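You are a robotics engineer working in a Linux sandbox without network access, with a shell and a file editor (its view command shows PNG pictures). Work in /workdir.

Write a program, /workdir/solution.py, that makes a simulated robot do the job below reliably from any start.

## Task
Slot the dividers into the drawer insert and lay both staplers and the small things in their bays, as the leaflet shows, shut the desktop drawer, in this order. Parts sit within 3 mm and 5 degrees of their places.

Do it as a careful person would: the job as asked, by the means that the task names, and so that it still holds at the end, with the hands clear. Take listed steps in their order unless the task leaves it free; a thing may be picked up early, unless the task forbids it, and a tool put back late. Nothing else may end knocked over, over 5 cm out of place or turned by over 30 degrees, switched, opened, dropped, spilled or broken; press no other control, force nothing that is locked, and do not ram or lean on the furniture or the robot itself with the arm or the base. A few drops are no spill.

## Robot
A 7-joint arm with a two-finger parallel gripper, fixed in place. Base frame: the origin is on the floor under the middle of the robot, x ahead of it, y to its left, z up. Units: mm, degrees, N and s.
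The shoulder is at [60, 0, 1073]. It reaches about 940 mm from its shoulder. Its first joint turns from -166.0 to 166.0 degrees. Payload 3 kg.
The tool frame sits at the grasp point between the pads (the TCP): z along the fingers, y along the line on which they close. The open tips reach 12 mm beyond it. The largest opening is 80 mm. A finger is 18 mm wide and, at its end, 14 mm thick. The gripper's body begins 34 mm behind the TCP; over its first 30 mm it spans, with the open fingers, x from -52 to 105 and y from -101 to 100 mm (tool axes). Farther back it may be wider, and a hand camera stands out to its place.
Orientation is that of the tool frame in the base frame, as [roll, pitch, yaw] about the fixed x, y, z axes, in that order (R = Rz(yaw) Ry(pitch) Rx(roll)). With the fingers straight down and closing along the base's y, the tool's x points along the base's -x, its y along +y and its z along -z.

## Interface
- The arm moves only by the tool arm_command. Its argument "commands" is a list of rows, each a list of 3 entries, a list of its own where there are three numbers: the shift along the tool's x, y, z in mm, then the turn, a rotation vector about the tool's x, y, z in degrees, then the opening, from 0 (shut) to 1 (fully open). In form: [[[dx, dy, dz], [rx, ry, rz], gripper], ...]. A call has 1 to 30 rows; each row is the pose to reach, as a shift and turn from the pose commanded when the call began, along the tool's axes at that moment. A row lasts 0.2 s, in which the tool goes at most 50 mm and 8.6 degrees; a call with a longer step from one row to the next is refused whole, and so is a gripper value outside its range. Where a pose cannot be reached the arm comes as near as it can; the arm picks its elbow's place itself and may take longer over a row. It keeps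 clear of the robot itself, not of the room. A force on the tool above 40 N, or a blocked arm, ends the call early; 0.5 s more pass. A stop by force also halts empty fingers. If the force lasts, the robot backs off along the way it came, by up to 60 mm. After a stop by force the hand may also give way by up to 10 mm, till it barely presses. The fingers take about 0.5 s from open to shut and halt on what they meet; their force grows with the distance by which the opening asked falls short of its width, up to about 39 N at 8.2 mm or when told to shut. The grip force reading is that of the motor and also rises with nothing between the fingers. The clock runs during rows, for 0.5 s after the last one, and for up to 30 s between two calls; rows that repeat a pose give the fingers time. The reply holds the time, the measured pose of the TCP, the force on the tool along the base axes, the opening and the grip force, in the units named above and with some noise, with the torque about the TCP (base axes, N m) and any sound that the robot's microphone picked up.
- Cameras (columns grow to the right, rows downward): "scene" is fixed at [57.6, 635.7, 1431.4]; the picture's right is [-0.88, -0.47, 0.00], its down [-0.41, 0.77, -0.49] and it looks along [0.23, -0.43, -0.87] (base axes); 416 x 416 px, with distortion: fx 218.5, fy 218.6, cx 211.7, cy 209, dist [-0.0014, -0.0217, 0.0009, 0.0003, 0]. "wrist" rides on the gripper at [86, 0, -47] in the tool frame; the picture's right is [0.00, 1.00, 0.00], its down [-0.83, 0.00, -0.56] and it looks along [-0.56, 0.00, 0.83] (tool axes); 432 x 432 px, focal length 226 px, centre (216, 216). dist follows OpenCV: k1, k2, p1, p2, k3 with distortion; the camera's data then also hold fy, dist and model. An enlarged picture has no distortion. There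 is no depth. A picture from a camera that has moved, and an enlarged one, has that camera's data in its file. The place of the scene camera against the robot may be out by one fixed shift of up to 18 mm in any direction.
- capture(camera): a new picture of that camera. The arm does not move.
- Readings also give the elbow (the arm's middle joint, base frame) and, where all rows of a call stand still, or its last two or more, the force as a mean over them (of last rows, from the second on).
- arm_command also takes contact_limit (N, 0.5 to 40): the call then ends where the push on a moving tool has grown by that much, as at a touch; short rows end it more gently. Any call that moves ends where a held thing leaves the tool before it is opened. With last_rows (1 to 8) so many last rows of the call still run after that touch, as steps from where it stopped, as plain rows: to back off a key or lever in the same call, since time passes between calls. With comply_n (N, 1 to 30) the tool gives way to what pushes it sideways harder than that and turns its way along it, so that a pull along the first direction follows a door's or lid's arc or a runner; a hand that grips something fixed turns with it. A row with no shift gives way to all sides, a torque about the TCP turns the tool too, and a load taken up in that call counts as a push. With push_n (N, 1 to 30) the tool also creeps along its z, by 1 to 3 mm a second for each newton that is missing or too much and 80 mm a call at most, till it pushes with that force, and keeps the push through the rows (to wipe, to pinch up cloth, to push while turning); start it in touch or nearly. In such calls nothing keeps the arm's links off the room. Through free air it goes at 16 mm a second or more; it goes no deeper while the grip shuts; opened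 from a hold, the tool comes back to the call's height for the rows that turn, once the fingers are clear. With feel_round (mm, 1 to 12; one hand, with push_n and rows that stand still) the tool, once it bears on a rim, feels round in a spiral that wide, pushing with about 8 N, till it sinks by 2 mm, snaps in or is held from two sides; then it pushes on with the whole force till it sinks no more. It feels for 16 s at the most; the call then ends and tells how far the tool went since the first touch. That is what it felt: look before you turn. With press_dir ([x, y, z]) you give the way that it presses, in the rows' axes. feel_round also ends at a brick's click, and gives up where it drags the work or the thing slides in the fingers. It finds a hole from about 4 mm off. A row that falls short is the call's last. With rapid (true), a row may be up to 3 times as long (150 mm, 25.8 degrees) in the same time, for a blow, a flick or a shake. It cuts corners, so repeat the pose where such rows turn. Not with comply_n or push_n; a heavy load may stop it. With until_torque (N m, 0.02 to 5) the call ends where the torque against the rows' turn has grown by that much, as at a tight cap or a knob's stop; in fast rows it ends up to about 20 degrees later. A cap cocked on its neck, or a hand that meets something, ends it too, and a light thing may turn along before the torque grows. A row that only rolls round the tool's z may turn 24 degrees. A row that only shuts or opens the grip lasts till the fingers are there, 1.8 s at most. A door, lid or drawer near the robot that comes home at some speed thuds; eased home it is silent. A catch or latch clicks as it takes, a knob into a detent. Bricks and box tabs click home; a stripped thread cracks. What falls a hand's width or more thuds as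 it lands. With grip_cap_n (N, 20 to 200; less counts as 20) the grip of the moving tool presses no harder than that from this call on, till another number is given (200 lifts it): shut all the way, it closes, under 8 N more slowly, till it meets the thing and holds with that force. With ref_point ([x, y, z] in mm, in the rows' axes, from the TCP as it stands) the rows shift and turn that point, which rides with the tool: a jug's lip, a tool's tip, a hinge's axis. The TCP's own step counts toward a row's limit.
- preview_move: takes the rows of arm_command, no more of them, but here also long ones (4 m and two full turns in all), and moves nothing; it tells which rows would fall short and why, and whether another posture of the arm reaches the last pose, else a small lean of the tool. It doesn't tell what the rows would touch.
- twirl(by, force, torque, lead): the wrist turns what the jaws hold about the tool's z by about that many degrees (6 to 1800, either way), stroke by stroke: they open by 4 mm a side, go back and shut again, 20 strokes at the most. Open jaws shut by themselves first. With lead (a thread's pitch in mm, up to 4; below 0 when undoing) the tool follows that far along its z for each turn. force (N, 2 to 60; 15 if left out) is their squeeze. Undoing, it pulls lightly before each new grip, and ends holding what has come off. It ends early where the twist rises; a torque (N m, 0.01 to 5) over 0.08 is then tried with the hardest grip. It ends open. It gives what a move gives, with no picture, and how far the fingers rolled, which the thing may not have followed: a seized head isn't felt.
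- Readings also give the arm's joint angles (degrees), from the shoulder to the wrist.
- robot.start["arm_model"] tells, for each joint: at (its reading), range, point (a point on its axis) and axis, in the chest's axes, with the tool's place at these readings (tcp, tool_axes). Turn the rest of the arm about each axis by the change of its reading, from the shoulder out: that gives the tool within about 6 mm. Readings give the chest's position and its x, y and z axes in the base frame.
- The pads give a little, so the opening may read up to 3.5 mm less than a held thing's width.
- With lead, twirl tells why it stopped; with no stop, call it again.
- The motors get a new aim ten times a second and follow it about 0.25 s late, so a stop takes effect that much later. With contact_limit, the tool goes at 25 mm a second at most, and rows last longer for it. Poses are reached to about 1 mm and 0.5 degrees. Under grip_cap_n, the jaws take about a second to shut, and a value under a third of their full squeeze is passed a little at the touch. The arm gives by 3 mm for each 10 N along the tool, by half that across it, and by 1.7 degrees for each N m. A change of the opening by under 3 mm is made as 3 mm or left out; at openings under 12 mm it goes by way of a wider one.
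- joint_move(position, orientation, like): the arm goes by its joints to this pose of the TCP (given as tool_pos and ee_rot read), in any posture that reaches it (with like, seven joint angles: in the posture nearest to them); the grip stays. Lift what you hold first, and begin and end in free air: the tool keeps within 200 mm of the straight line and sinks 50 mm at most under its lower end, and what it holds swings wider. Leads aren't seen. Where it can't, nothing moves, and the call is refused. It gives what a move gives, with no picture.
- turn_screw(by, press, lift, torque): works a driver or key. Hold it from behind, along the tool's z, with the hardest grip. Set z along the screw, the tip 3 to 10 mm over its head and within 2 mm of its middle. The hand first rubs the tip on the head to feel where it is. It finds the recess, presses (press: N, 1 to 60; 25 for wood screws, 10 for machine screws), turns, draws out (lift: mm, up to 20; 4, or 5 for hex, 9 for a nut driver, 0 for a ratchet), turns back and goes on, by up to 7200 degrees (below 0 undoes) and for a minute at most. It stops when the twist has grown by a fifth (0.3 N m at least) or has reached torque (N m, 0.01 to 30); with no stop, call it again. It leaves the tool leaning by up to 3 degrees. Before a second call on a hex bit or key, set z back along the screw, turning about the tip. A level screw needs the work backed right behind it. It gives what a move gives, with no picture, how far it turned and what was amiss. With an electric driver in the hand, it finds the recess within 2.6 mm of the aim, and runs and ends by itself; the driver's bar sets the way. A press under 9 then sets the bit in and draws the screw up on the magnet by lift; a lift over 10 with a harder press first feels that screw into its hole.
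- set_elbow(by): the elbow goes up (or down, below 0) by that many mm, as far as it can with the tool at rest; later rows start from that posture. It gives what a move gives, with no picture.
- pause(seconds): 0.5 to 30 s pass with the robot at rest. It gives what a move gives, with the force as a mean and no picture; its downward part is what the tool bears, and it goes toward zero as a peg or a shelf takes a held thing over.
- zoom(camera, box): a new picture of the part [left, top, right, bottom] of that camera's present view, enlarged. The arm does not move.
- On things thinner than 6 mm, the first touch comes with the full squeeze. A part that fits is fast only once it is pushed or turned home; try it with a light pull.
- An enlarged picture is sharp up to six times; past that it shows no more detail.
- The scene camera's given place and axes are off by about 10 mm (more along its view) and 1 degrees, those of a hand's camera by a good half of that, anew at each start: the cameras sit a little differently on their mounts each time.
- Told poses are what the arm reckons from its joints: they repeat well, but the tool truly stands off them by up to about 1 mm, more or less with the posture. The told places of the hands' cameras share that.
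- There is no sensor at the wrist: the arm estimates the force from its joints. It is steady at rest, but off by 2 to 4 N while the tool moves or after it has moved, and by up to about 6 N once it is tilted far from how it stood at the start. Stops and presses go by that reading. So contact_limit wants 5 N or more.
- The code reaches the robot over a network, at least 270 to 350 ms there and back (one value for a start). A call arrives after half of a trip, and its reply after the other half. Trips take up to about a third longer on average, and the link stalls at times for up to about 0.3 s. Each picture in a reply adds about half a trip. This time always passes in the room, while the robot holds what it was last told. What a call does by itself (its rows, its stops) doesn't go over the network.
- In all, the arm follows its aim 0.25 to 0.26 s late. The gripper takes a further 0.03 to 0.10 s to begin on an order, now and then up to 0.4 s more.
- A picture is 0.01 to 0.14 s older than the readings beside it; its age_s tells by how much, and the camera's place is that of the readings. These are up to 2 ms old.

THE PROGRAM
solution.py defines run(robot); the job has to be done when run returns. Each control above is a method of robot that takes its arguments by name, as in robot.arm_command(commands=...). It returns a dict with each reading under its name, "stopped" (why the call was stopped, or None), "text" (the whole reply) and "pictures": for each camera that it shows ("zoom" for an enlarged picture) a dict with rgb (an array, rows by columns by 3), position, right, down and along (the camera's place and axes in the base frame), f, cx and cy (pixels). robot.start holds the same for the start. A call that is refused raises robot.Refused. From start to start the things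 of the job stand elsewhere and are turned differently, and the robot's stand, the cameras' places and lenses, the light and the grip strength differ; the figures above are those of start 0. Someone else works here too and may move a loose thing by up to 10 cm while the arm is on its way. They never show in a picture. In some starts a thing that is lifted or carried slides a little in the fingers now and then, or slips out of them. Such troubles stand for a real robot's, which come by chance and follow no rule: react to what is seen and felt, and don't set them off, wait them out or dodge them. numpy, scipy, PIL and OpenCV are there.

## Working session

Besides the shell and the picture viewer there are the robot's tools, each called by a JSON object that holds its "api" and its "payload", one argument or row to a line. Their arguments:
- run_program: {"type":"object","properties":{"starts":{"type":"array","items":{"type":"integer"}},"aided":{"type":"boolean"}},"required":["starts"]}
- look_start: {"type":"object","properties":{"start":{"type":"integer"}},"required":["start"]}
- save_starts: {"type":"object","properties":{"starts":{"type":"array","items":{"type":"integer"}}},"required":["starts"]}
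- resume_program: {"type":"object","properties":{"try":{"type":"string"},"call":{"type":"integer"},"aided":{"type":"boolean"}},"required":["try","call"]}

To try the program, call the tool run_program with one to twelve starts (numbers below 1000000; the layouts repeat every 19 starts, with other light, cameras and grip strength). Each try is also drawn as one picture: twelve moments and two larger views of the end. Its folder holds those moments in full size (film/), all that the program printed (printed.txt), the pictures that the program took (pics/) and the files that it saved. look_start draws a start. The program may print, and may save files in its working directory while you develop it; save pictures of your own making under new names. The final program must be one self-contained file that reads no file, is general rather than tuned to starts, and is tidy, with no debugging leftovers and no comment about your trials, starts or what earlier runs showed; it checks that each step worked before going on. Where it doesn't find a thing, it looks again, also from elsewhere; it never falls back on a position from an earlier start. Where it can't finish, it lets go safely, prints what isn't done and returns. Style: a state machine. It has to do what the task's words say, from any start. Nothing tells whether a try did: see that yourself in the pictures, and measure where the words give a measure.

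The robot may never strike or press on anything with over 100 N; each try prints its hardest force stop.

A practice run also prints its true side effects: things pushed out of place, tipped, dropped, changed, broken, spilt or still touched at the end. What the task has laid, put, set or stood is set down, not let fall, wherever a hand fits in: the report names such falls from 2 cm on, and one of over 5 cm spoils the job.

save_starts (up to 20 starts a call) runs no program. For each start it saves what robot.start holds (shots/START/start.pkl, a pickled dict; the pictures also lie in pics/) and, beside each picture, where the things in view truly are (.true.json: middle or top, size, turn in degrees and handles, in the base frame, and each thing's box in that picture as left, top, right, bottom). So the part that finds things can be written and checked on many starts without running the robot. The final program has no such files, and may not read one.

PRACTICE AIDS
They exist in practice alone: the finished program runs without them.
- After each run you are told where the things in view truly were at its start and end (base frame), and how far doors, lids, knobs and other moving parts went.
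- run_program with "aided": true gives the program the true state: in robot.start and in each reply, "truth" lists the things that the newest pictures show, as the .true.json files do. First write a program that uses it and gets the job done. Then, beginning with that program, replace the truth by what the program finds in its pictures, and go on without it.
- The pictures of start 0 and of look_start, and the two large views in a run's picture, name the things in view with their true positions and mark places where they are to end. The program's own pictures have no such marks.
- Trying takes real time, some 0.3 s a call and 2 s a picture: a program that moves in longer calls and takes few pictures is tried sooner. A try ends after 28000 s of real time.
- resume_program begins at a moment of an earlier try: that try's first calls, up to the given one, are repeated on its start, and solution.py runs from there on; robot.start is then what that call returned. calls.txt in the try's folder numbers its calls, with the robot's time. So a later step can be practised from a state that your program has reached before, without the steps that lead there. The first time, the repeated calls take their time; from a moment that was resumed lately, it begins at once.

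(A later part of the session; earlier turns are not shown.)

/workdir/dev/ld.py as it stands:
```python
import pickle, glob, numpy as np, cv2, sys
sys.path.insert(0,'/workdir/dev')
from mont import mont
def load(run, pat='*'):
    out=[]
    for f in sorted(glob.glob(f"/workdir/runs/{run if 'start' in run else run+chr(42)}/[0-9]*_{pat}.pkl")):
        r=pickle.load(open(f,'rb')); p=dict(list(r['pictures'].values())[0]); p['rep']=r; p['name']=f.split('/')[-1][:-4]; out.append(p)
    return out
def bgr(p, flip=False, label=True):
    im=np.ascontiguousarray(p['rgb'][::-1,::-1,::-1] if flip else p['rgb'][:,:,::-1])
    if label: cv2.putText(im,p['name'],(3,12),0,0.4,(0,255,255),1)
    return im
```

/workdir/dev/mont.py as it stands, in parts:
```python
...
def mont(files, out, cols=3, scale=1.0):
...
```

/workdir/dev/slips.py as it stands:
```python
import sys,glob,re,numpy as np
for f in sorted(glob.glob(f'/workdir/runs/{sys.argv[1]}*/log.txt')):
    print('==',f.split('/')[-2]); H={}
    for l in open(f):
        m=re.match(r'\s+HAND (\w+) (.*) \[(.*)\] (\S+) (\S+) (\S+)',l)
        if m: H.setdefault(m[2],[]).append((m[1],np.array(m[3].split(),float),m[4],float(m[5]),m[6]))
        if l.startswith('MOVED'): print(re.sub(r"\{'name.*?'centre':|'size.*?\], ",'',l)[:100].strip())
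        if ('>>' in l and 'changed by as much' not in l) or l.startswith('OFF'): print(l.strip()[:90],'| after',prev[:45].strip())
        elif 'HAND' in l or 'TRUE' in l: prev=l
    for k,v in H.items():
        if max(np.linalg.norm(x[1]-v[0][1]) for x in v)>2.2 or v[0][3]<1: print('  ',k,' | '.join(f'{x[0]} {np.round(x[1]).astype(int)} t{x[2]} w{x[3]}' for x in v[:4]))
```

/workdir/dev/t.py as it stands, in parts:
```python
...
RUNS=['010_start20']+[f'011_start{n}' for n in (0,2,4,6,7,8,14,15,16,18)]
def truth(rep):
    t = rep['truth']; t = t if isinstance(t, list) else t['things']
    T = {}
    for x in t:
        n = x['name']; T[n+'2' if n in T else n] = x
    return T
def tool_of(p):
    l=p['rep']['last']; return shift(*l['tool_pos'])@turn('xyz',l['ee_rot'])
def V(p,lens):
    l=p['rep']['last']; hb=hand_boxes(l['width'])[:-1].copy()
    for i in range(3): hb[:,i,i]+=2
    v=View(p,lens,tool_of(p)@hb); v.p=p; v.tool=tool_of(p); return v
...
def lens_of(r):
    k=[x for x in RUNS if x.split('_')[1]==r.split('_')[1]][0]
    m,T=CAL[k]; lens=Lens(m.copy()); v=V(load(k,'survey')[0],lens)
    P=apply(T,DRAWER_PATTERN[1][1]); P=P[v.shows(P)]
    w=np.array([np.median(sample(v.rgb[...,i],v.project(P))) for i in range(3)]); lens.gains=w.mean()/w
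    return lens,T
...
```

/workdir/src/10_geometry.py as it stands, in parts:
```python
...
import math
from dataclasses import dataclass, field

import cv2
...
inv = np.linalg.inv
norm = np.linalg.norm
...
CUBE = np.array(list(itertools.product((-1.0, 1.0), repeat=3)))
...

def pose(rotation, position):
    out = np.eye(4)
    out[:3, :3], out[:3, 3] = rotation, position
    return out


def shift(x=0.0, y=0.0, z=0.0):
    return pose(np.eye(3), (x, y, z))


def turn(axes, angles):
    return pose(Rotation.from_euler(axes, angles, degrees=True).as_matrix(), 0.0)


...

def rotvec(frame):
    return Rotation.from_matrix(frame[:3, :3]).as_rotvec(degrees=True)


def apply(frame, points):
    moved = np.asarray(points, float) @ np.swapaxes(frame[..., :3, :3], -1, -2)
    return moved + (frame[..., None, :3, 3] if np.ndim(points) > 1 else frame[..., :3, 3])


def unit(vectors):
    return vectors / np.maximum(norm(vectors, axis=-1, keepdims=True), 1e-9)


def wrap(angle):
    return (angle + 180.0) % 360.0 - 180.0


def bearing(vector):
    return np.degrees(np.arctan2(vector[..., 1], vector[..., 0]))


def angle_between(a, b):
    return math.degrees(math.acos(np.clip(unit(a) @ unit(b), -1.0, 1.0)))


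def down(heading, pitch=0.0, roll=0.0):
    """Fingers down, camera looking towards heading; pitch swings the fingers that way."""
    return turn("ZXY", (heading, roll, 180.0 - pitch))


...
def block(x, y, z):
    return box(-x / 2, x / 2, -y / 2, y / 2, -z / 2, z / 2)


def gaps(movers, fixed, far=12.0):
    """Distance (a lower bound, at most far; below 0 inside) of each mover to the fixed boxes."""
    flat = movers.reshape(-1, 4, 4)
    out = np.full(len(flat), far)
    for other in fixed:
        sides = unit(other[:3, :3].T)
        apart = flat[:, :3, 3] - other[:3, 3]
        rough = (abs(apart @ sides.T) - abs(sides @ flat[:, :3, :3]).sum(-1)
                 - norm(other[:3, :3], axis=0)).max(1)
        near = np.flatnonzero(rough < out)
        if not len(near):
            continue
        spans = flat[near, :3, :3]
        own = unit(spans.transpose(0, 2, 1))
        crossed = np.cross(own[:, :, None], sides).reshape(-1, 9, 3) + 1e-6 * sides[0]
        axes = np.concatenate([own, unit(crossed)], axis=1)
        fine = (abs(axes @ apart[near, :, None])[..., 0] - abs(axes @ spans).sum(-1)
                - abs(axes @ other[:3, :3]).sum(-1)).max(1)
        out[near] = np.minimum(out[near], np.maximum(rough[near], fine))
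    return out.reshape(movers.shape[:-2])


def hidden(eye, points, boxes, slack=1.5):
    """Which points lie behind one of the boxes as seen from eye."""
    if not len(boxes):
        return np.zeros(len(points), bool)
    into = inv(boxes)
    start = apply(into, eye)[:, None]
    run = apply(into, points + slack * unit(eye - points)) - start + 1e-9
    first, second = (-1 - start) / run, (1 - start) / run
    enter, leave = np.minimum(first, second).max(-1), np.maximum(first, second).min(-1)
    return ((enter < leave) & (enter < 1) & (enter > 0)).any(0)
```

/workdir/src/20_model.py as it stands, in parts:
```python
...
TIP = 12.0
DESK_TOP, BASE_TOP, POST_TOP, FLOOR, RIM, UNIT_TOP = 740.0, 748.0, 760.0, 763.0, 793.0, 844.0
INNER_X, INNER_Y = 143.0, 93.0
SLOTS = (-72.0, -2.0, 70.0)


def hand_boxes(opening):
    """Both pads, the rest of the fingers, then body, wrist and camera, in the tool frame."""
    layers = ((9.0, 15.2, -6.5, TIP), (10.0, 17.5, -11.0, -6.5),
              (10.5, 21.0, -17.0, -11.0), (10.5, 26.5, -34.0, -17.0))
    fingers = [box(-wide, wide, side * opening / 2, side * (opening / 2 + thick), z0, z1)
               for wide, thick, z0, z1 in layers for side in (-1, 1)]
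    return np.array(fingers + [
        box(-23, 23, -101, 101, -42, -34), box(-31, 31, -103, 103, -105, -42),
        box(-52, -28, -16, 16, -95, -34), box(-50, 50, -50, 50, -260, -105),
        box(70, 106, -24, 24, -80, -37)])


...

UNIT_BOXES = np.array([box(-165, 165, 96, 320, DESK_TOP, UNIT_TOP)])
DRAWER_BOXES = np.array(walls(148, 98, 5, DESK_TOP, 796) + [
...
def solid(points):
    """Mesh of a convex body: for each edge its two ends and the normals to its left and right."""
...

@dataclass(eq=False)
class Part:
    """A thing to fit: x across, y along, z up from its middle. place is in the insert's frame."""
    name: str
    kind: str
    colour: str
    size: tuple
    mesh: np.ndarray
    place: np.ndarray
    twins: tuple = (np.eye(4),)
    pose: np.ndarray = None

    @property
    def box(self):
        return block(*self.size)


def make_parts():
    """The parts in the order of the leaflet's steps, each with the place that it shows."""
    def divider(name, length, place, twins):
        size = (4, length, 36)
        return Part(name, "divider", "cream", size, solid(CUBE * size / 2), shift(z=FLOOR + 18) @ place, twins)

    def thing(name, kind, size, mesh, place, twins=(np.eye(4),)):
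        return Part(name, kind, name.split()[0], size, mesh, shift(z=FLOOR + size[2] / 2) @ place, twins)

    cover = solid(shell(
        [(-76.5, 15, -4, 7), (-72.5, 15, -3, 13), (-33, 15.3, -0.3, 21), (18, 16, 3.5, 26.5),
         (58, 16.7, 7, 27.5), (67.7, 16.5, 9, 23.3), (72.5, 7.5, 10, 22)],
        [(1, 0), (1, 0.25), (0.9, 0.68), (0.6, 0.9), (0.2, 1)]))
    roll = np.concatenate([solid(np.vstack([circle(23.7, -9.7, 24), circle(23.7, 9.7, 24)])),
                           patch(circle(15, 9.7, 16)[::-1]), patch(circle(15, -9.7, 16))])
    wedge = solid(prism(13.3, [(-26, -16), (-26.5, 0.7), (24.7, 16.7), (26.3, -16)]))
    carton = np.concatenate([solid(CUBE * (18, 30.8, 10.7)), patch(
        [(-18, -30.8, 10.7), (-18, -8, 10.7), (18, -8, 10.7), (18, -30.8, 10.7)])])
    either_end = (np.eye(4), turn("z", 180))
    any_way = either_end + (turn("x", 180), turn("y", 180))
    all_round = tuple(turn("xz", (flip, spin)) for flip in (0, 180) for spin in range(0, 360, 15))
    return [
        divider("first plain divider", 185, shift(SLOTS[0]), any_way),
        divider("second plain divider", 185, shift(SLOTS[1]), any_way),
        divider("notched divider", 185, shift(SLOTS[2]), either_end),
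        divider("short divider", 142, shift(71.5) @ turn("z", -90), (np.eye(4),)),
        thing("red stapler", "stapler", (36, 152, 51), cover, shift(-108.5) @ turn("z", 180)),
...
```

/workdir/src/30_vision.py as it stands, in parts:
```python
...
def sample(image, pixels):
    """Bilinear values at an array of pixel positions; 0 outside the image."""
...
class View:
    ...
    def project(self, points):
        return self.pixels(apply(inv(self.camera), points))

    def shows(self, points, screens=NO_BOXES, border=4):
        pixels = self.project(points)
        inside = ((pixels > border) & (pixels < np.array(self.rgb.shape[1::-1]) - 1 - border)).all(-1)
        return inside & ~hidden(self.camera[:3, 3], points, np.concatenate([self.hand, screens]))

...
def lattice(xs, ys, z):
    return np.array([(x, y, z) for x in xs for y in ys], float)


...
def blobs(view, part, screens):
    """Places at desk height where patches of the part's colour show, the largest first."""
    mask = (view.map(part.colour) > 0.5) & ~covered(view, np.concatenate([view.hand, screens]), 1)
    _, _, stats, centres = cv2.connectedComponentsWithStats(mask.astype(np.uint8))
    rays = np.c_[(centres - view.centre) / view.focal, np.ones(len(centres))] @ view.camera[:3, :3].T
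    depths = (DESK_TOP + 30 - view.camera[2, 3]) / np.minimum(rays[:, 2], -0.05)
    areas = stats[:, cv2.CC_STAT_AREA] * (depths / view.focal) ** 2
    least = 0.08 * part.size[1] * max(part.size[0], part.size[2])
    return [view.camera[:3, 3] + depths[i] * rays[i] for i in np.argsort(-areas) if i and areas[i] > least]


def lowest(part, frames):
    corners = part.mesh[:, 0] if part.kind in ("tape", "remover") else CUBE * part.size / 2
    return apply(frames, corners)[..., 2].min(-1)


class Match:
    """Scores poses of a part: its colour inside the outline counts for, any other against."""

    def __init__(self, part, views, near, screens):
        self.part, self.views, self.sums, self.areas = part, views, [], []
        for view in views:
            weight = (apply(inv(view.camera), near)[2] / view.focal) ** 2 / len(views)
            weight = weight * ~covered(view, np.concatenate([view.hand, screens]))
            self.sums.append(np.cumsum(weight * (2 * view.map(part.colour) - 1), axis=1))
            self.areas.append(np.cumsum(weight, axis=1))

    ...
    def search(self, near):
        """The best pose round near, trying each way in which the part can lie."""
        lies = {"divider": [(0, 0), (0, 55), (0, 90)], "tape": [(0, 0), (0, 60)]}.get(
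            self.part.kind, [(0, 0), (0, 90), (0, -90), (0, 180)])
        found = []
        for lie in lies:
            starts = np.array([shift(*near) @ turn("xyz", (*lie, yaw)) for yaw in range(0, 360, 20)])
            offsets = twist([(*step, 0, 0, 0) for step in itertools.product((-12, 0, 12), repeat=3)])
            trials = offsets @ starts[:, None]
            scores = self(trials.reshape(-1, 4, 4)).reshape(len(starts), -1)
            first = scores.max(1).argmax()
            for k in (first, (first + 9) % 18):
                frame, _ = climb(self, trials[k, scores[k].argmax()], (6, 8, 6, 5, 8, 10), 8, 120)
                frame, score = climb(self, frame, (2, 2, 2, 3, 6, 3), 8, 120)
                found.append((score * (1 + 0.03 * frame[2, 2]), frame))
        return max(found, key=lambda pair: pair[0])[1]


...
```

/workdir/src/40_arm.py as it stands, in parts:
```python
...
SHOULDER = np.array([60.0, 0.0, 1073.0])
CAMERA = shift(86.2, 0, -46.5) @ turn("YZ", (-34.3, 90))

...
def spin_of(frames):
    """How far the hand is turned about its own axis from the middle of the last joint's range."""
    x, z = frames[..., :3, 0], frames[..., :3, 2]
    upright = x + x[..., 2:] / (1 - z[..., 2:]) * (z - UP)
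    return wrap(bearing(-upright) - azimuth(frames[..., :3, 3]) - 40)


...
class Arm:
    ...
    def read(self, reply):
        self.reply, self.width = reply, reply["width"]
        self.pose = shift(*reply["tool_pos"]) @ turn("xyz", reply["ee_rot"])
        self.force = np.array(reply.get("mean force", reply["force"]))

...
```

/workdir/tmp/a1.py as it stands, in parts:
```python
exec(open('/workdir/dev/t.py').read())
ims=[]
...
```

```bash
cd /workdir && python3 dev/slips.py 011; python3 dev/slips.py 012; ls runs/011_start2 | tail -8; cat runs/011_start2/printed.txt | tail -30
```

```text
== 011_start0
>> heard: thud | after HAND grip short divider [-0.9 -0.7 20.3] 0
>> stopped in row 5: the held thing left the tool; the commanded pose is now the measured  | after HAND grip short divider [-0.9 -0.7 20.3] 0
>> heard: thud | after TRUE desktop drawer [  0.  139.9 777. ] 45
   short divider grip [-1 -1 20] t0 w3.5 | lift [ -2  23 140] t56 w0.0 | over [387 -34 142] t56 w0.0 | hover [386 -32  80] t56 w0.0
   blue stapler grip [ 0  0 11] t0 w33.2 | lift [ 0  0 11] t0 w33.2 | over [ 2  0 11] t0 w33.2 | hover [ 2 -1 10] t0 w33.2
== 011_start14
OFF [1.60940875 1.48603226 2.301618  ] | after HAND over plain divider [-20.5   0.   23.4
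OFF [-1.34033872 -1.26371521 -1.698382  ] | after HAND hover plain divider [-18.8   0.4  24.
OFF [ 0.3535284   1.93015191 -0.8       ] | after HAND hover plain divider [-18.8   0.4  24.
OFF [-1.87376208  1.12899353  0.8       ] | after TRUE drawer insert [  0.   -0.8 776. ] 0.0
OFF [ 0.52623792 -0.77100647 -3.6       ] | after HAND grip plain divider2 [-17.9  -0.1  10.
OFF [ 1.22623792 -0.57100647  3.        ] | after HAND grip plain divider2 [-17.9  -0.1  10.
>> stopped in row 7: the force on the tool passed its limit at 50 N (the readings are from | after TRUE drawer insert [  0.7  -0.1 776. ] 1.0
OFF [ 2.62623792  3.82899353 -1.        ] | after HAND grip notched divider [-17.2   3.1  34
OFF [ 1.92623792 -2.97100647 -4.5       ] | after HAND grip notched divider [-17.2   3.1  34
>> heard: thud | after HAND lift green staple remover [1.2 0.1 7.
>> stopped in row 9: the held thing left the tool; the commanded pose is now the measured  | after HAND lift green staple remover [1.2 0.1 7.
>> heard: thud | after TRUE desktop drawer [  1.4 140.6 777. ] 45
OFF [-0.25786438  0.24213562 -4.4       ] | after TRUE desktop drawer [  1.4 147.7 777. ] 45
   plain divider grip [-18   0  10] t1 w3.6 | lift [-20   0  24] t0 w2.6 | over [-20   0  23] t3 w2.6 | hover [-19   0  25] t3 w2.9
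   notched divider grip [-17   3  35] t0 w0.0 | lift [-48   3 121] t0 w0.0 | over [ 44 295 172] t0 w0.0 | hover [ 58 296 106] t0 w0.0
   red stapler grip [ 1  0 11] t0 w33.1 | lift [ 1  0 11] t0 w33.1 | over [ 1  0 15] t3 w33.1 | hover [ 2  0 15] t3 w33.1
   green staple remover grip [1 0 6] t0 w27.4 | lift [1 0 7] t0 w27.4 | over [  63 -157  140] t90 w0.0 | hover [  69 -284   57] t90 w0.0
== 011_start15
OFF [0.7 1.9 0.5] | after TRUE drawer insert [  0.    0.6 776. ] 0.0
>> stopped in row 4: the held thing left the tool; the commanded pose is now the measured  | after HAND lift short divider [ 0.9 -0.6 20.6] 1
>> stopped in row 3: the held thing left the tool; the commanded pose is now the measured  | after HAND grip blue stapler [ 2.1 -2.7 24.5] 13
>> heard: thud | after TRUE desktop drawer [  0. 142. 777.] 45.0
>> stopped in row 5: the force on the tool passed its limit at 41 N (the readings are from | after TRUE desktop drawer [  0. 142. 777.] 45.0
OFF [ 0.14213562  0.04213562 -2.8       ] | after TRUE desktop drawer [ -0.7 148.4 777. ] 45
   notched divider grip [-18   0  11] t0 w3.2 | lift [-17   0  11] t0 w3.2 | over [-18   0  14] t0 w3.2 | hover [-18   0  14] t1 w3.2
   short divider grip [ 2  0 21] t1 w3.5 | lift [ 1 -1 21] t1 w3.5 | over [ 20  52 139] t90 w0.0 | hover [343  23  67] t90 w0.0
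   blue stapler grip [ 2 -3 24] t13 w30.8 | lift [ 7 -4 69] t0 w0.0 | over [-145 -295  146] t0 w0.0 | hover [-145 -295   77] t0 w0.0
== 011_start16
OFF [1.54667011 2.04161947 2.53766839] | after HAND over notched divider [-20.6   0.8  25
OFF [-1.40307736 -2.308128   -2.06233161] | after HAND hover notched divider [-18.3   0.3  2
OFF [ 1.27108941  1.76603878 -0.7       ] | after HAND hover notched divider [-18.3   0.3  2
OFF [1.4792101  0.30716806 8.4       ] | after HAND over orange tape roll [-3.1  0.3 10.6
>> heard: thud | after TRUE desktop drawer [ -0.  138.5 777. ] 45
   notched divider grip [-17   1  11] t1 w3.5 | lift [-19   1  26] t0 w2.7 | over [-21   1  26] t3 w2.7 | hover [-18   0  27] t4 w2.7
== 011_start18
>> heard: thud | after TRUE desktop drawer [ -0.  139.9 777. ] 45
OFF [ 0.84213562 -0.35786438 -2.9       ] | after TRUE desktop drawer [ -0.  148.4 777. ] 45
   short divider grip [ 0  0 20] t1 w3.5 | lift [ 0  0 20] t0 w3.5 | over [ 1  0 24] t1 w3.2 | hover [ 0  0 25] t1 w3.2
   blue stapler grip [ 0  0 12] t0 w33.3 | lift [ 0  0 11] t0 w33.3 | over [ 0  0 16] t1 w33.0 | hover [ 1  0 16] t1 w33.0
== 011_start2
>> heard: thud | after HAND grip notched divider [-17.3   0.4  10
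>> stopped in row 5: the held thing left the tool; the commanded pose is now the measured  | after HAND grip notched divider [-17.3   0.4  10
>> stopped in row 1: the held thing left the tool; the commanded pose is now the measured  | after HAND over yellow staple refill [-35.    0.
>> heard: thud | after TRUE desktop drawer [  0.  140.7 777. ] 90
   notched divider grip [-17   0  10] t0 w4.0 | lift [-47 -44 147] t99 w0.0 | over [  4 251 158] t99 w0.0 | hover [ 18 250  93] t99 w0.0
   short divider grip [ 1  0 20] t1 w3.6 | lift [ 1  0 21] t0 w3.4 | over [ 0  0 24] t1 w3.4 | hover [ 1  0 23] t1 w3.4
   orange tape roll grip [-59  54  17] t0 w0.0 | lift [-46  54 166] t0 w0.0 | over [-180 -359  162] t0 w0.0 | hover [-180 -359   77] t0 w0.0
   yellow staple refill grip [-3  0 13] t0 w34.4 | lift [-4 -1 13] t0 w34.4 | over [-35   0 132] t0 w34.6 | hover [-34   1 129] t0 w0.0
== 011_start4
>> stopped in row 6: the held thing left the tool; the commanded pose is now the measured  | after HAND grip green staple remover [-2.  0.  6
>> stopped in row 5: the held thing left the tool; the commanded pose is now the measured  | after HAND over yellow staple refill [-2.7 -0.3
>> heard: thud | after TRUE desktop drawer [  0.  138.5 777. ] 45
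   plain divider grip [-15   0  13] t0 w3.5 | lift [-16   0  14] t0 w3.5 | over [-15   1  16] t0 w3.5 | hover [-15   0  16] t0 w3.5
   orange tape roll grip [-3  1 12] t10 w45.1 | lift [-4  1 11] t10 w45.1 | over [-5  1 18] t6 w43.5 | hover [-5  1 18] t6 w43.5
   green staple remover grip [-2  0  6] t0 w27.4 | lift [-47 -11 100] t0 w0.0 | over [-68 341 131] t0 w0.0 | hover [-40 341  56] t0 w0.0
   yellow staple refill grip [-2  0 13] t0 w35.1 | lift [-2 -1 14] t0 w35.1 | over [-3  0 13] t8 w35.1 | hover [-15   1  60] t0 w0.0
== 011_start6
>> heard: thud | after TRUE desktop drawer [ -0.  139.2 777. ] 45
   red stapler grip [ 0  0 11] t0 w33.4 | lift [ 0  0 11] t0 w33.4 | over [ 1  0 16] t2 w33.2 | hover [ 1  0 15] t2 w33.2
== 011_start7
>> out of reach, approached as far as the arm can: row 7 (row 7: the arm would meet the ro | after TRUE drawer insert [ -0.4   0.2 776. ] 0.0
OFF [9.42697321 9.92697321 1.6       ] | after TRUE drawer insert [ -0.4   0.2 776. ] 0.0
>> out of reach, approached as far as the arm can: row 1 (row 1: the arm would meet the ro | after TRUE drawer insert [ -0.4   0.2 776. ] 0.0
OFF [10.02697321  9.82697321 95.3       ] | after TRUE drawer insert [ -0.4   0.2 776. ] 0.0
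OFF [1.25983826 0.67060885 5.06781476] | after TRUE desktop drawer [ -0.4  -6.9 777. ] 45
== 011_start8
>> heard: thud | after TRUE desktop drawer [ -0.  141.3 777. ] 45
>> stopped in row 6: the force on the tool passed its limit at 40 N (the readings are from | after TRUE desktop drawer [ -0.  141.3 777. ] 45
OFF [-0.05786438 -0.05786438 -2.6       ] | after TRUE desktop drawer [ -0.  148.4 777. ] 45
== 012_start0
OFF [-0.1  0.7  2.8] | after HAND back plain divider [-0.3 -0.8  1.5] 1
OFF [1.06196616 1.63353903 2.9       ] | after HAND lift plain divider2 [-0.7  0.1  2.4]
OFF [ 0.  -0.1 -3.5] | after HAND over plain divider2 [-0.4 -0.3  2.9]
OFF [0.2 1.4 3.4] | after HAND back plain divider2 [-0.9 -0.4  2.5]
OFF [ 0.9  0.2 -2.9] | after HAND back plain divider2 [-0.9 -0.4  2.5]
>> stopped in row 7: the force on the tool passed its limit at 57 N (the readings are from | after HAND back plain divider2 [-0.9 -0.4  2.5]
OFF [-0.09965779 -0.48946695  4.9       ] | after HAND grip notched divider [-12.9   2.1  36
OFF [  2.70034221  -2.68946695 -10.6       ] | after HAND grip notched divider [-12.9   2.1  36
>> stopped in row 4: the force on the tool passed its limit at 44 N (the readings are from | after HAND back notched divider [-14.6  -0.9  74
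OFF [-1.64377543  2.18159435 -0.09906579] | after HAND back notched divider [-14.6  -0.9  74
>> heard: thud | after HAND grip yellow staple refill [ 0.1 -0.2
>> stopped in row 7: the held thing left the tool; the commanded pose is now the measured  | after HAND grip yellow staple refill [ 0.1 -0.2
OFF [1.7 0.6 5.3] | after HAND back yellow staple refill [  4.3  -0.
   notched divider grip [-13   2  37] t0 w0.0 | lift [-13   0 104] t0 w0.0 | over [ 39 290  74] t0 w0.0 | back [-15  -1  75] t0 w0.0
   yellow staple refill grip [0 0 4] t11 w35.2 | lift [  4   0 138] t12 w0.0 | over [  40 -400   92] t12 w0.0 | back [  4   0 142] t12 w0.0
== 012_start14
>> stopped in row 5: the held thing left the tool; the commanded pose is now the measured  | after HAND grip plain divider [ 0.8 -0.3  1.8] 0
OFF [-1.4  1.2  1.9] | after HAND back plain divider [-3.4 37.8 93.3] 1
OFF [-1.5 -0.3 -4.8] | after HAND grip plain divider2 [-0.7  0.4  3.7]
OFF [ 2.1 -0.5  3.4] | after HAND grip plain divider2 [-0.7  0.4  3.7]
>> stopped in row 6: the force on the tool passed its limit at 69 N (the readings are from | after HAND back plain divider2 [ 0.1 -0.3  2.6]
OFF [2.02623792 0.92899353 8.7       ] | after HAND grip notched divider [-11.    1.4  39
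OFF [ 1.22623792 -1.97100647 -9.4       ] | after HAND grip notched divider [-11.    1.4  39
OFF [0.95027791 1.44522728 1.3       ] | after HAND lift notched divider [-14.5  -0.8 104
OFF [ 2.92623792 -0.17100647 15.8       ] | after HAND back notched divider [-14.   0.  74.]
>> stopped in row 2: the force on the tool passed its limit at 42 N (the readings are from | after HAND back notched divider [-14.   0.  74.]
OFF [ 1.87297912 -0.18088922 -3.84204515] | after HAND back notched divider [-14.   0.  74.]
   plain divider grip [1 0 2] t0 w4.1 | lift [ -3  38 133] t100 w0.0 | over [ 50 295  94] t100 w0.0 | back [-3 38 93] t100 w0.0
   notched divider grip [-11   1  40] t0 w0.0 | lift [-14  -1 104] t0 w0.0 | over [ 76 295  74] t0 w0.0 | back [-14   0  74] t0 w0.0
   blue stapler grip [0 0 4] t0 w33.4 | lift [0 1 4] t0 w33.4 | over [1 0 4] t0 w33.4 | back [0 0 8] t4 w33.1
== 012_start15
OFF [0.55944084 0.83606435 2.2       ] | after HAND lift plain divider [0.6 0.1 1.9] 0 4.
>> stopped in row 5: the held thing left the tool; the commanded pose is now the measured  | after HAND grip plain divider2 [-0.3  0.   2.3]
OFF [0.7246222  0.99902654 8.        ] | after HAND back plain divider2 [  0.6 -15.8  77.
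OFF [-0.3753778  -0.70097346 -8.3       ] | after HAND grip notched divider [-12.8  -0.3  10
OFF [0.3246222  0.89902654 4.2       ] | after HAND back notched divider [-12.4   0.2   9
MOVED blue stapler  [796.0, 436.0, 765.0], 'yaw': 43.0, 'tilt': 0, 'foot_top_z': [740.0, 791.0]}
>> stopped in row 5: the held thing left the tool; the commanded pose is now the measured  | after HAND grip green staple remover [-0.5  0.2
OFF [ 1.8  1.  11.4] | after HAND back green staple remover [ -0.2   0.
   plain divider2 grip [0 0 2] t0 w4.0 | lift [  1 -16 118] t90 w0.0 | over [-34 232  78] t90 w0.0 | back [  1 -16  77] t90 w0.0
   green staple remover grip [ 0  0 -1] t0 w28.0 | lift [ 0  0 83] t0 w0.0 | over [  84 -325   86] t0 w0.0 | back [  0   1 135] t0 w0.0
== 012_start16
>> stopped in row 8: the held thing left the tool; the commanded pose is now the measured  | after HAND lift plain divider2 [-1.   0.7  1.4]
   plain divider2 grip [-1  1  2] t0 w4.1 | lift [-1  1  1] t0 w4.1 | over [ 3 48 35] t91 w0.0 | back [ -45 -198   35] t91 w0.0
== 012_start2
>> stopped in row 4: the held thing left the tool; the commanded pose is now the measured  | after HAND grip plain divider [-0.2 -0.7  2.1] 0
OFF [ 1.7  2.1 12.9] | after HAND back plain divider [ 0.2 -0.4 74.3] 0
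OFF [1.7 0.5 2.2] | after HAND lift plain divider2 [-0.6  0.2  2.5]
OFF [-2.1 -0.3 -2.2] | after HAND over plain divider2 [-1.   0.5  2.2]
OFF [ 1.5 -0.3  1.9] | after HAND back plain divider2 [-1.1  0.3  1.8]
OFF [3.29856783 0.57509825 2.61432176] | after HAND back short divider [-16.   0.   1.] 0
MOVED orange tape roll  [634.0, -546.0, 749.0], 'yaw': -114.0, 'tilt': 0, 'foot_top_z': [740.0, 759.
   plain divider grip [ 0 -1  2] t0 w4.0 | lift [  0   0 101] t0 w0.0 | over [ 31 261  74] t0 w0.0 | back [ 0  0 74] t0 w0.0
== 012_start4
OFF [2.85944084 1.93606435 3.5       ] | after HAND lift plain divider [ 0.4 -0.1 27.7] 0
OFF [4.25944084 0.83606435 2.4       ] | after HAND lift plain divider [ 0.4 -0.1 27.7] 0
>> stopped in row 6: the held thing left the tool; the commanded pose is now the measured  | after HAND over plain divider [-3.   1.  27.5] 1
OFF [-7.1 -4.7 -7.1] | after HAND back plain divider [  1.1 -48.1  87.4
OFF [-5.40097346 -4.4753778  -3.        ] | after HAND over notched divider [-13.5   0.6   2
>> stopped in row 4: the force on the tool passed its limit at 51 N (the readings are from | after HAND back notched divider [-8.  -6.8  3. ]
OFF [-3.87322013  5.52765629 -1.11279152] | after HAND back notched divider [-8.  -6.8  3. ]
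   plain divider grip [0 0 1] t0 w4.1 | lift [ 0  0 28] t0 w2.9 | over [-3  1 28] t1 w2.9 | back [  1 -48  87] t106 w0.0
   plain divider2 grip [0 0 2] t0 w4.1 | lift [0 0 2] t0 w4.1 | over [1 1 2] t14 w3.6 | back [-8  0  9] t15 w4.1
   notched divider grip [-14   1   2] t0 w4.1 | lift [-14   0   2] t0 w4.1 | over [-14   1   2] t0 w4.1 | back [-8 -7  3] t0 w18.2
115_shut.pkl
calls.txt
film
film.png
log.txt
pics
printed.txt
solution.py
```

```bash
cd /workdir && grep -l "cal.pkl" tmp/*.py; ls -t tmp/*.py | head -40; for f in $(grep -l "cal.pkl" tmp/*.py); do echo "== $f"; cat $f; done
```

```text
tmp/a1.py
tmp/a.py
```

```bash
cd /workdir && cat > tmp/a2.py <<'E'
exec(open('/workdir/dev/t.py').read())
for r in RUNS[:5]:
    lens,T=lens_of(r); out=[]
    for p in load(r):
        if p['name'].split('_')[1] not in ('survey','cal','calz','ins','insz','div','divz'): continue
        v=V(p,lens); row=[]
        for P in (lattice(range(-150,151,20),(102,110,130),844), lattice(range(-150,151,20),(-113,),841), lattice((-110,-37,34,107),(-50,-30,30,50),763)):
            P=apply(T,P); P=P[v.shows(P)]
            row.append(int(np.median(sample(v.rgb.mean(-1),v.project(P)))) if len(P) else 0)
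        out.append(p['name'].split('_')[1]+str(row).replace(' ',''))
    print(r,' '.join(out))
E
python3 tmp/a2.py
```

```text
010_start20 survey[233,153,82] cal[210,122,62] calz[230,0,77] calz[0,0,78] cal[220,143,63] calz[0,0,65] calz[0,109,73] cal[230,118,72] calz[0,134,71] calz[0,185,79] ins[168,0,65] insz[0,0,68] insz[223,0,72] insz[0,0,85] insz[168,0,82] div[166,0,60] divz[0,0,66] divz[225,0,72] divz[0,0,76] divz[162,0,69]
011_start0 survey[203,129,66] cal[178,102,53] calz[173,0,58] calz[240,0,66] cal[172,95,49] calz[0,0,49] calz[0,0,57] cal[166,111,53] calz[0,99,53] calz[0,144,61] ins[149,0,48] insz[0,0,48] insz[175,0,51] insz[0,0,56] insz[125,0,56] div[153,0,48] divz[0,0,53] divz[204,0,58] divz[0,0,62] divz[142,0,61]
011_start2 survey[228,140,80] cal[183,106,55] calz[189,0,63] calz[0,0,70] cal[213,135,56] calz[0,0,52] calz[0,0,57] cal[204,102,65] calz[0,127,66] calz[0,194,83] ins[151,0,57] insz[0,0,59] insz[199,0,61] insz[0,0,77] insz[145,0,69] div[143,0,50] divz[0,0,50] divz[183,0,53] divz[0,0,66] divz[133,0,60]
011_start4 survey[232,175,81] cal[221,116,63] calz[198,0,65] calz[0,0,70] cal[202,125,57] calz[219,0,59] calz[147,0,58] cal[212,115,65] calz[0,0,56] calz[0,0,70] ins[165,164,60] insz[0,0,59] insz[0,0,67] insz[0,0,73] insz[0,0,74] div[143,141,49] divz[0,0,61] divz[0,0,62] divz[0,0,67] divz[0,0,63]
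011_start6 survey[251,192,93] cal[224,99,61] calz[195,0,70] calz[0,0,71] cal[215,146,64] calz[252,0,69] calz[193,112,76] cal[203,97,65] calz[244,116,66] calz[241,189,89] ins[187,184,72] insz[0,0,62] insz[224,0,71] insz[0,0,91] insz[145,0,86] div[173,172,65] divz[0,0,59] divz[190,0,55] divz[0,0,77] divz[144,0,76]
```

```bash
cd /workdir && python3 - <<'E'
import re
p='src/20_model.py'; s=open(p).read()
s=s.replace("(9.0, 15.2, -6.5, TIP)","(9.0, 14.5, -6.5, TIP)")
s=s.replace('''SLOTS = (-72.0, -2.0, 70.0)
''','''SLOTS = (-72.0, -2.0, 70.0)
RACK_SLOTS = ((-54.0, 0.0), (18.0, 0.0), (54.0, 0.0), (-18.0, 1.4))
''')
s=s.replace('''UNIT_BOXES = ''','''DESK_BOXES = np.array([box(-900, 900, -400, 600, 600, DESK_TOP)])
LEAFLET_BOXES = np.array([box(-300, 600, 380, 520, DESK_TOP, 1150)])
RACK_BOXES = np.array([box(-75, 75, -100, 100, DESK_TOP, BASE_TOP)] + [
    box(x - 7.3, x + 7.3, s * 42, s * 58, BASE_TOP, POST_TOP) for x, _ in RACK_SLOTS for s in (-1, 1)])
UNIT_BOXES = ''')
open(p,'w').write(s)
E
cat > tmp/a3.py <<'E'
exec(open('/workdir/dev/t.py').read())
import json
for n in range(19):
    t=json.load(open(glob.glob(f'/workdir/shots/{n}/**/*scene*.true.json',recursive=True)[0])); T=truth({'truth':t})
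    dr=T['desktop drawer']; u=-unit(np.array(dr['axis'])); yaw=bearing(u); c=(np.array(dr['centre'])+51.3*u); D=shift(*c[:2])@turn('z',yaw-90)
    print(n,'shoulder',apply(inv(D),SHOULDER)[:2].round(), ' '.join(f"{k.split()[0][:5]}{apply(inv(D),v['centre'])[:2].round().astype(int).tolist()}{int(wrap(v.get('yaw',0)-yaw+90))}/{v.get('tilt')}" for k,v in T.items() if k!='desktop drawer' and 'plain' not in k).replace(', ',','))
E
python3 tmp/a3.py
```

```text
0 shoulder [ 132. -605.] notch[-221,-60]-14/0 short[-290,-41]-14/0 red[235,-2]-180/0 blue[305,-52]-3/0 yello[438,-88]106/11 green[448,25]86/11 orang[387,88]0/0 stati[315,-3]0/0
1 shoulder [ 133. -555.] notch[-222,-63]4/0 short[-294,-65]4/0 red[235,-3]-180/0 blue[308,-3]-180/0 yello[397,-118]128/0 green[387,1]0/0 orang[472,-15]154/0 stati[315,-2]0/0
2 shoulder [ -10. -587.] notch[-226,-51]0/0 short[-298,-49]0/0 red[235,-2]-180/0 blue[307,-2]-180/0 yello[408,-74]111/0 green[380,23]122/0 orang[473,53]-24/0 drawe[0,0]0/0 divid[-280,-51]0/0
3 shoulder [ -18. -605.] notch[-222,-73]-7/0 short[-293,-63]-7/0 red[235,-3]-180/0 blue[307,-2]-180/0 yello[381,-75]-105/0 green[428,-1]-22/0 orang[387,88]0/0 drawe[0,0]0/0 stati[315,-3]0/0
4 shoulder [ 132. -605.] notch[-219,34]5/0 short[-291,29]5/0 red[235,-2]-180/0 blue[306,-3]-180/0 yello[416,117]-61/0 green[366,17]-174/0 orang[448,31]-93/11 drawe[0,0]0/0 stati[315,-3]0/0
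5 shoulder [ 133. -555.] notch[-212,-41]-5/0 short[-284,-34]-5/0 red[235,-3]-180/0 blue[308,-3]-180/0 yello[438,-98]159/14 green[454,19]40/9 orang[387,87]0/0 divid[-265,-36]-5/0 drawe[1,0]0/0
6 shoulder [ -18. -654.] notch[-219,-12]-5/0 short[-291,-4]-5/0 red[235,-2]-180/0 blue[307,-2]-180/0 yello[404,-107]138/0 green[439,-7]-59/13 orang[412,71]-19/0
7 shoulder [ -18. -505.] notch[-214,-69]-1/0 short[-286,-66]-1/0 red[235,-2]-180/0 blue[262,112]-87/0 yello[412,-130]72/16 green[445,2]-21/13 orang[438,90]-43/15 drawe[0,0]0/0 divid[-269,-68]-1/0 deskt[-1,208]0/0
8 shoulder [  33. -655.] notch[-227,-7]12/0 short[-297,-20]12/0 red[235,-3]-180/0 blue[308,-3]-180/0 yello[354,-123]125/0 green[470,39]39/0 orang[387,88]0/0 stati[315,-3]0/0
9 shoulder [  82. -555.] notch[-211,29]-2/0 short[-284,33]-2/0 red[235,-2]-180/0 blue[306,-3]-180/0 yello[437,-123]15/15 green[468,15]-166/0 orang[387,88]0/0 stati[315,-3]0/0
10 shoulder [  82. -555.] notch[-214,-14]-3/0 short[-286,-8]-3/0 red[235,-2]-180/0 blue[306,-3]-180/0 yello[421,-85]75/0 green[388,27]-80/0 orang[485,69]49/0 drawe[-1,0]0/0 stati[315,-3]0/0 deskt[-1,208]0/0
11 shoulder [  33. -655.] notch[-214,14]-4/0 short[-286,21]-4/0 red[235,-3]-180/0 blue[296,40]-9/0 yello[383,-61]-51/0 green[470,-23]100/0 orang[374,31]34/0 divid[-268,19]-4/0
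12 shoulder [  83. -605.] notch[-220,6]-7/0 short[-291,17]-7/0 red[235,-3]-180/0 blue[303,-72]6/0 yello[395,-44]92/0 green[377,81]-25/0 orang[452,34]-85/10 divid[-274,13]-7/0 drawe[0,0]0/0
13 shoulder [ -17. -555.] notch[-226,-23]11/0 short[-297,-36]11/0 red[235,-3]-180/0 blue[308,36]-163/0 yello[416,-111]1/0 green[387,1]0/0 orang[471,66]-129/0 divid[-279,-34]11/0 drawe[0,0]0/0
14 shoulder [  83. -654.] notch[-224,-94]-9/0 short[-296,-82]-9/0 red[296,112]150/0 blue[313,-77]-2/0 yello[400,-39]30/0 green[466,-18]0/0 orang[403,73]-77/0 stati[318,5]0/0 drawe[0,0]0/0
15 shoulder [ 132. -654.] notch[-213,13]-5/0 short[-285,20]-5/0 red[235,-2]-180/0 blue[263,142]91/14 yello[353,-121]-119/0 green[359,-36]-101/0 orang[387,88]0/0 stati[315,-2]0/0
16 shoulder [  33. -555.] notch[-216,-41]-9/0 short[-287,-29]-9/0 red[235,-2]-180/0 blue[307,-2]-180/0 yello[389,-136]-83/15 green[445,3]-53/11 orang[387,88]0/0 divid[-269,-32]-9/0
17 shoulder [  33. -655.] notch[-224,-5]13/0 short[-295,-21]13/0 red[235,-3]-180/0 blue[299,34]11/0 yello[419,-116]92/0 green[400,-17]6/0 orang[387,88]0/0
18 shoulder [  33. -555.] notch[-223,-57]-6/0 short[-295,-48]-6/0 red[235,-2]-180/0 blue[312,-117]-19/0 yello[322,31]91/0 green[473,-31]-169/0 orang[387,88]0/0 drawe[0,0]0/0 stati[315,-2]0/0
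```

```bash
cd /workdir && python3 - <<'E'
p='src/10_geometry.py'; s=open(p).read()
s=s.replace('''from dataclasses import dataclass, field
''','''from dataclasses import dataclass, field, replace
from enum import Enum, auto
''')
a=s.index('def pose('); b=s.index('def rotvec')
s=s[:a]+'''def pose(rotation, position=(0.0, 0.0, 0.0)):
    out = np.zeros(np.broadcast_shapes(np.shape(rotation)[:-2], np.shape(position)[:-1]) + (4, 4))
    out[..., :3, :3], out[..., :3, 3], out[..., 3, 3] = rotation, position, 1.0
    return out


def rows(*columns):
    return np.stack(np.broadcast_arrays(*columns), axis=-1).astype(float)


def combinations(*choices):
    """One array for each argument; together they run through all combinations."""
    return [grid.ravel() for grid in np.meshgrid(*choices, indexing="ij")]


def shift(x=0.0, y=0.0, z=0.0):
    return pose(np.eye(3), rows(x, y, z))


def turn(axes, *angles):
    return pose(Rotation.from_euler(axes, rows(*angles), degrees=True).as_matrix())


def twist(values):
    """Poses from rows of shift and rotation vector."""
    values = np.array(values, float)
    return pose(Rotation.from_rotvec(values[..., 3:], degrees=True).as_matrix(), values[..., :3])


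'''+s[b:]
s=s.replace('turn("ZXY", (heading, roll, 180.0 - pitch))','turn("ZXY", heading, roll, 180.0 - pitch)')
s=s.replace('''def angle_between(a, b):
    return math.degrees(math.acos(np.clip(unit(a) @ unit(b), -1.0, 1.0)))
''','''def angle_between(a, b):
    return np.degrees(np.arccos(np.clip((unit(a) * unit(b)).sum(-1), -1.0, 1.0)))
''')
s=s.replace("return Rotation.from_matrix(frame[:3, :3])","return Rotation.from_matrix(frame[..., :3, :3])")
a=s.index('def gaps('); b=s.index('def hidden')
s=s[:a]+'''def bottoms(boxes):
    return boxes[..., 2, 3] - abs(boxes[..., 2, :3]).sum(-1)


def tops(boxes):
    return 2 * boxes[..., 2, 3] - bottoms(boxes)


def gaps(movers, fixed, far=8.0):
    """Distance (a lower bound, at most far; below 0 inside) of each mover to the fixed boxes."""
    flat = movers.reshape(-1, 4, 4)
    out, low, radius = np.full(len(flat), far), bottoms(flat), norm(flat[:, :3, :3], axis=(1, 2))
    centres = flat[:, :3, 3].copy()
    for other in fixed:
        sides, half = unit(other[:3, :3].T), norm(other[:3, :3], axis=0)
        near = np.flatnonzero(low - tops(other) < out)
        outside = abs((centres[near] - other[:3, 3]) @ sides.T) - half
        keep = outside.max(1) - radius[near] < out[near]
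        near = near[keep]
        rough = (outside[keep] - abs(sides @ flat[near, :3, :3]).sum(-1)).max(1)
        near, rough = near[rough < out[near]], rough[rough < out[near]]
        spans, apart = flat[near, :3, :3], centres[near] - other[:3, 3]
        own = unit(spans.transpose(0, 2, 1))
        crossed = np.cross(own[:, :, None], sides).reshape(-1, 9, 3) + 1e-6 * sides[0]
        axes = np.concatenate([own, unit(crossed)], axis=1)
        fine = (abs(axes @ apart[:, :, None])[..., 0] - abs(axes @ spans).sum(-1)
                - abs(axes @ other[:3, :3]).sum(-1)).max(1)
        out[near] = np.minimum(out[near], np.maximum(rough, fine))
    return out.reshape(movers.shape[:-2])


'''+s[b:]
open(p,'w').write(s)

p='src/20_model.py'; s=open(p).read()
a=s.index('@dataclass(eq=False)'); b=s.index('    cover = solid')
s=s[:a]+'''@dataclass(eq=False)
class Part:
    """A thing to fit, with x across, y along and z up from its middle.

    place is its goal in the insert's frame, twins are the turns that leave it the same, and the
    y axis of each of its pinches is a line on which the fingers may close.
    """
    name: str
    step: int
    kind: str
    colour: str
    size: np.ndarray
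    mesh: np.ndarray
    place: np.ndarray
    twins: np.ndarray
    pinches: tuple
    pose: np.ndarray = None
    placed: bool = False
    rounds: int = 0

    @property
    def box(self):
        return block(*self.size)


def make_parts():
    """The parts by the leaflet's steps, each with the place that the leaflet shows."""
    by_sides, by_ends, by_height = turn("z", 90), np.eye(4), turn("ZX", 90, 90)
    one_way, either_end = turn("z", [0]), turn("z", [0, 180])
    any_way = turn("xz", *combinations((0, 180), (0, 180)))
    all_round = turn("xz", *combinations((0, 180), range(0, 360, 15)))

    def divider(name, step, length, place, twins):
        size = np.array([4.0, length, 36.0])
        return Part(name, step, "divider", "cream", size, solid(CUBE * size / 2),
                    shift(z=FLOOR + 18) @ place, twins, (by_sides, by_height))

    def thing(name, step, kind, size, mesh, place, pinches, twins=one_way):
        return Part(name, step, kind, name.split()[0], np.array(size, float), mesh,
                    shift(z=FLOOR + size[2] / 2) @ place, twins, pinches)

'''+s[b:]
a=s.index('    either_end = (np.eye(4)')
s=s[:a]+'''    return [
        divider("first plain divider", 2, 185, shift(SLOTS[0]), any_way),
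        divider("second plain divider", 2, 185, shift(SLOTS[1]), any_way),
        divider("notched divider", 3, 185, shift(SLOTS[2]), either_end),
        divider("short divider", 4, 142, shift(71.5) @ turn("z", -90), one_way),
        thing("red stapler", 5, "stapler", (34, 152, 51), cover, shift(-108.5) @ turn("z", 180),
              (by_sides, by_height)),
        thing("blue stapler", 5, "stapler", (34, 152, 51), cover, shift(-37) @ turn("z", 180),
              (by_sides, by_height)),
        thing("orange tape roll", 6, "tape", (48, 48, 19), roll, shift(107.5, -47.5),
              (*turn("z", range(0, 180, 30)), by_height), all_round),
        thing("green staple remover", 6, "remover", (28, 54, 35), wedge, shift(34, 47.5),
              (by_sides, by_ends)),
        thing("yellow staple refill", 6, "refill", (36, 62, 22), carton, shift(34, -47.5),
              (by_sides, by_ends, by_height))]


'''
open(p,'w').write(s)
p='src/40_arm.py'; s=open(p).read()
s=s.replace('turn("YZ", (-34.3, 90))','turn("YZ", -34.3, 90)')
s=s.replace("x[..., 2:] / (1 - z[..., 2:])","x[..., 2:] / (1 + 1e-9 - z[..., 2:])")
open(p,'w').write(s)
p='src/30_vision.py'; s=open(p).read()
s=s.replace('turn("xyz", (*lie, yaw))','turn("xyz", *lie, yaw)')
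open(p,'w').write(s)
E
sed -i 's/turn("xyz", reply\["ee_rot"\])/turn("xyz", *reply["ee_rot"])/' src/40_arm.py
sed -i "s/turn('xyz',l\['ee_rot'\])/turn('xyz',*l['ee_rot'])/" dev/t.py
cat > tmp/a.py <<'E'
exec(open('/workdir/dev/t.py').read())
import scipy; print(scipy.__version__, np.__version__, sys.version)
print(turn('z',90).shape, turn('z',[0]).shape, turn('z',[0,180]).shape, shift().shape, down(10,[1,2]).shape if 0 else '', [p.twins.shape for p in make_parts()])
A=shift(10,0,0)@turn('z',45)@block(4,4,4); print(gaps(A[None],block(10,10,10)[None]), gaps((shift(z=30)@A)[None],block(10,10,10)[None]), gaps((shift(-4)@A)[None],block(10,10,10)[None]))
E
python3 tmp/a.py
```

```text
1.16.1 2.3.5 3.13.15 (main, Aug  5 2026, 12:25:43) [GCC 15.3.0]
(1, 4, 4) (1, 4, 4) (2, 4, 4) (4, 4)  [(4, 4, 4), (4, 4, 4), (2, 4, 4), (1, 4, 4), (1, 4, 4), (1, 4, 4), (48, 4, 4), (1, 4, 4), (1, 4, 4)]
[[2.17]] [[8.]] [[-1.83]]
```

```bash
cd /workdir && python3 - <<'E'
p='src/10_geometry.py'; s=open(p).read()
s=s.replace('''    return pose(Rotation.from_euler(axes, rows(*angles), degrees=True).as_matrix())
''','''    table = rows(*angles)
    rotation = Rotation.from_euler(axes, table.reshape(-1, len(axes)), degrees=True)
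    return pose(rotation.as_matrix().reshape(table.shape[:-1] + (3, 3)))
''')
open(p,'w').write(s)
E
python3 tmp/a.py
cat > tmp/a1.py <<'E'
exec(open('/workdir/dev/t.py').read())
ims=[]
for r in ['011_start0','011_start6','011_start8','011_start18']:
    ims+=[bgr(load(r,'div')[0],True),bgr(load(r,'divz')[2],True),bgr(load(r,'full')[0],True),bgr(load(r,'fullz')[2],True)]
mont(ims,'/workdir/tmp/m.png',4,0.9)
E
python3 tmp/a1.py
```

```text
1.16.1 2.3.5 3.13.15 (main, Aug  5 2026, 12:25:43) [GCC 15.3.0]
(4, 4) (1, 4, 4) (2, 4, 4) (4, 4)  [(4, 4, 4), (4, 4, 4), (2, 4, 4), (1, 4, 4), (1, 4, 4), (1, 4, 4), (48, 4, 4), (1, 4, 4), (1, 4, 4)]
[2.17] [8.] [-1.83]
```

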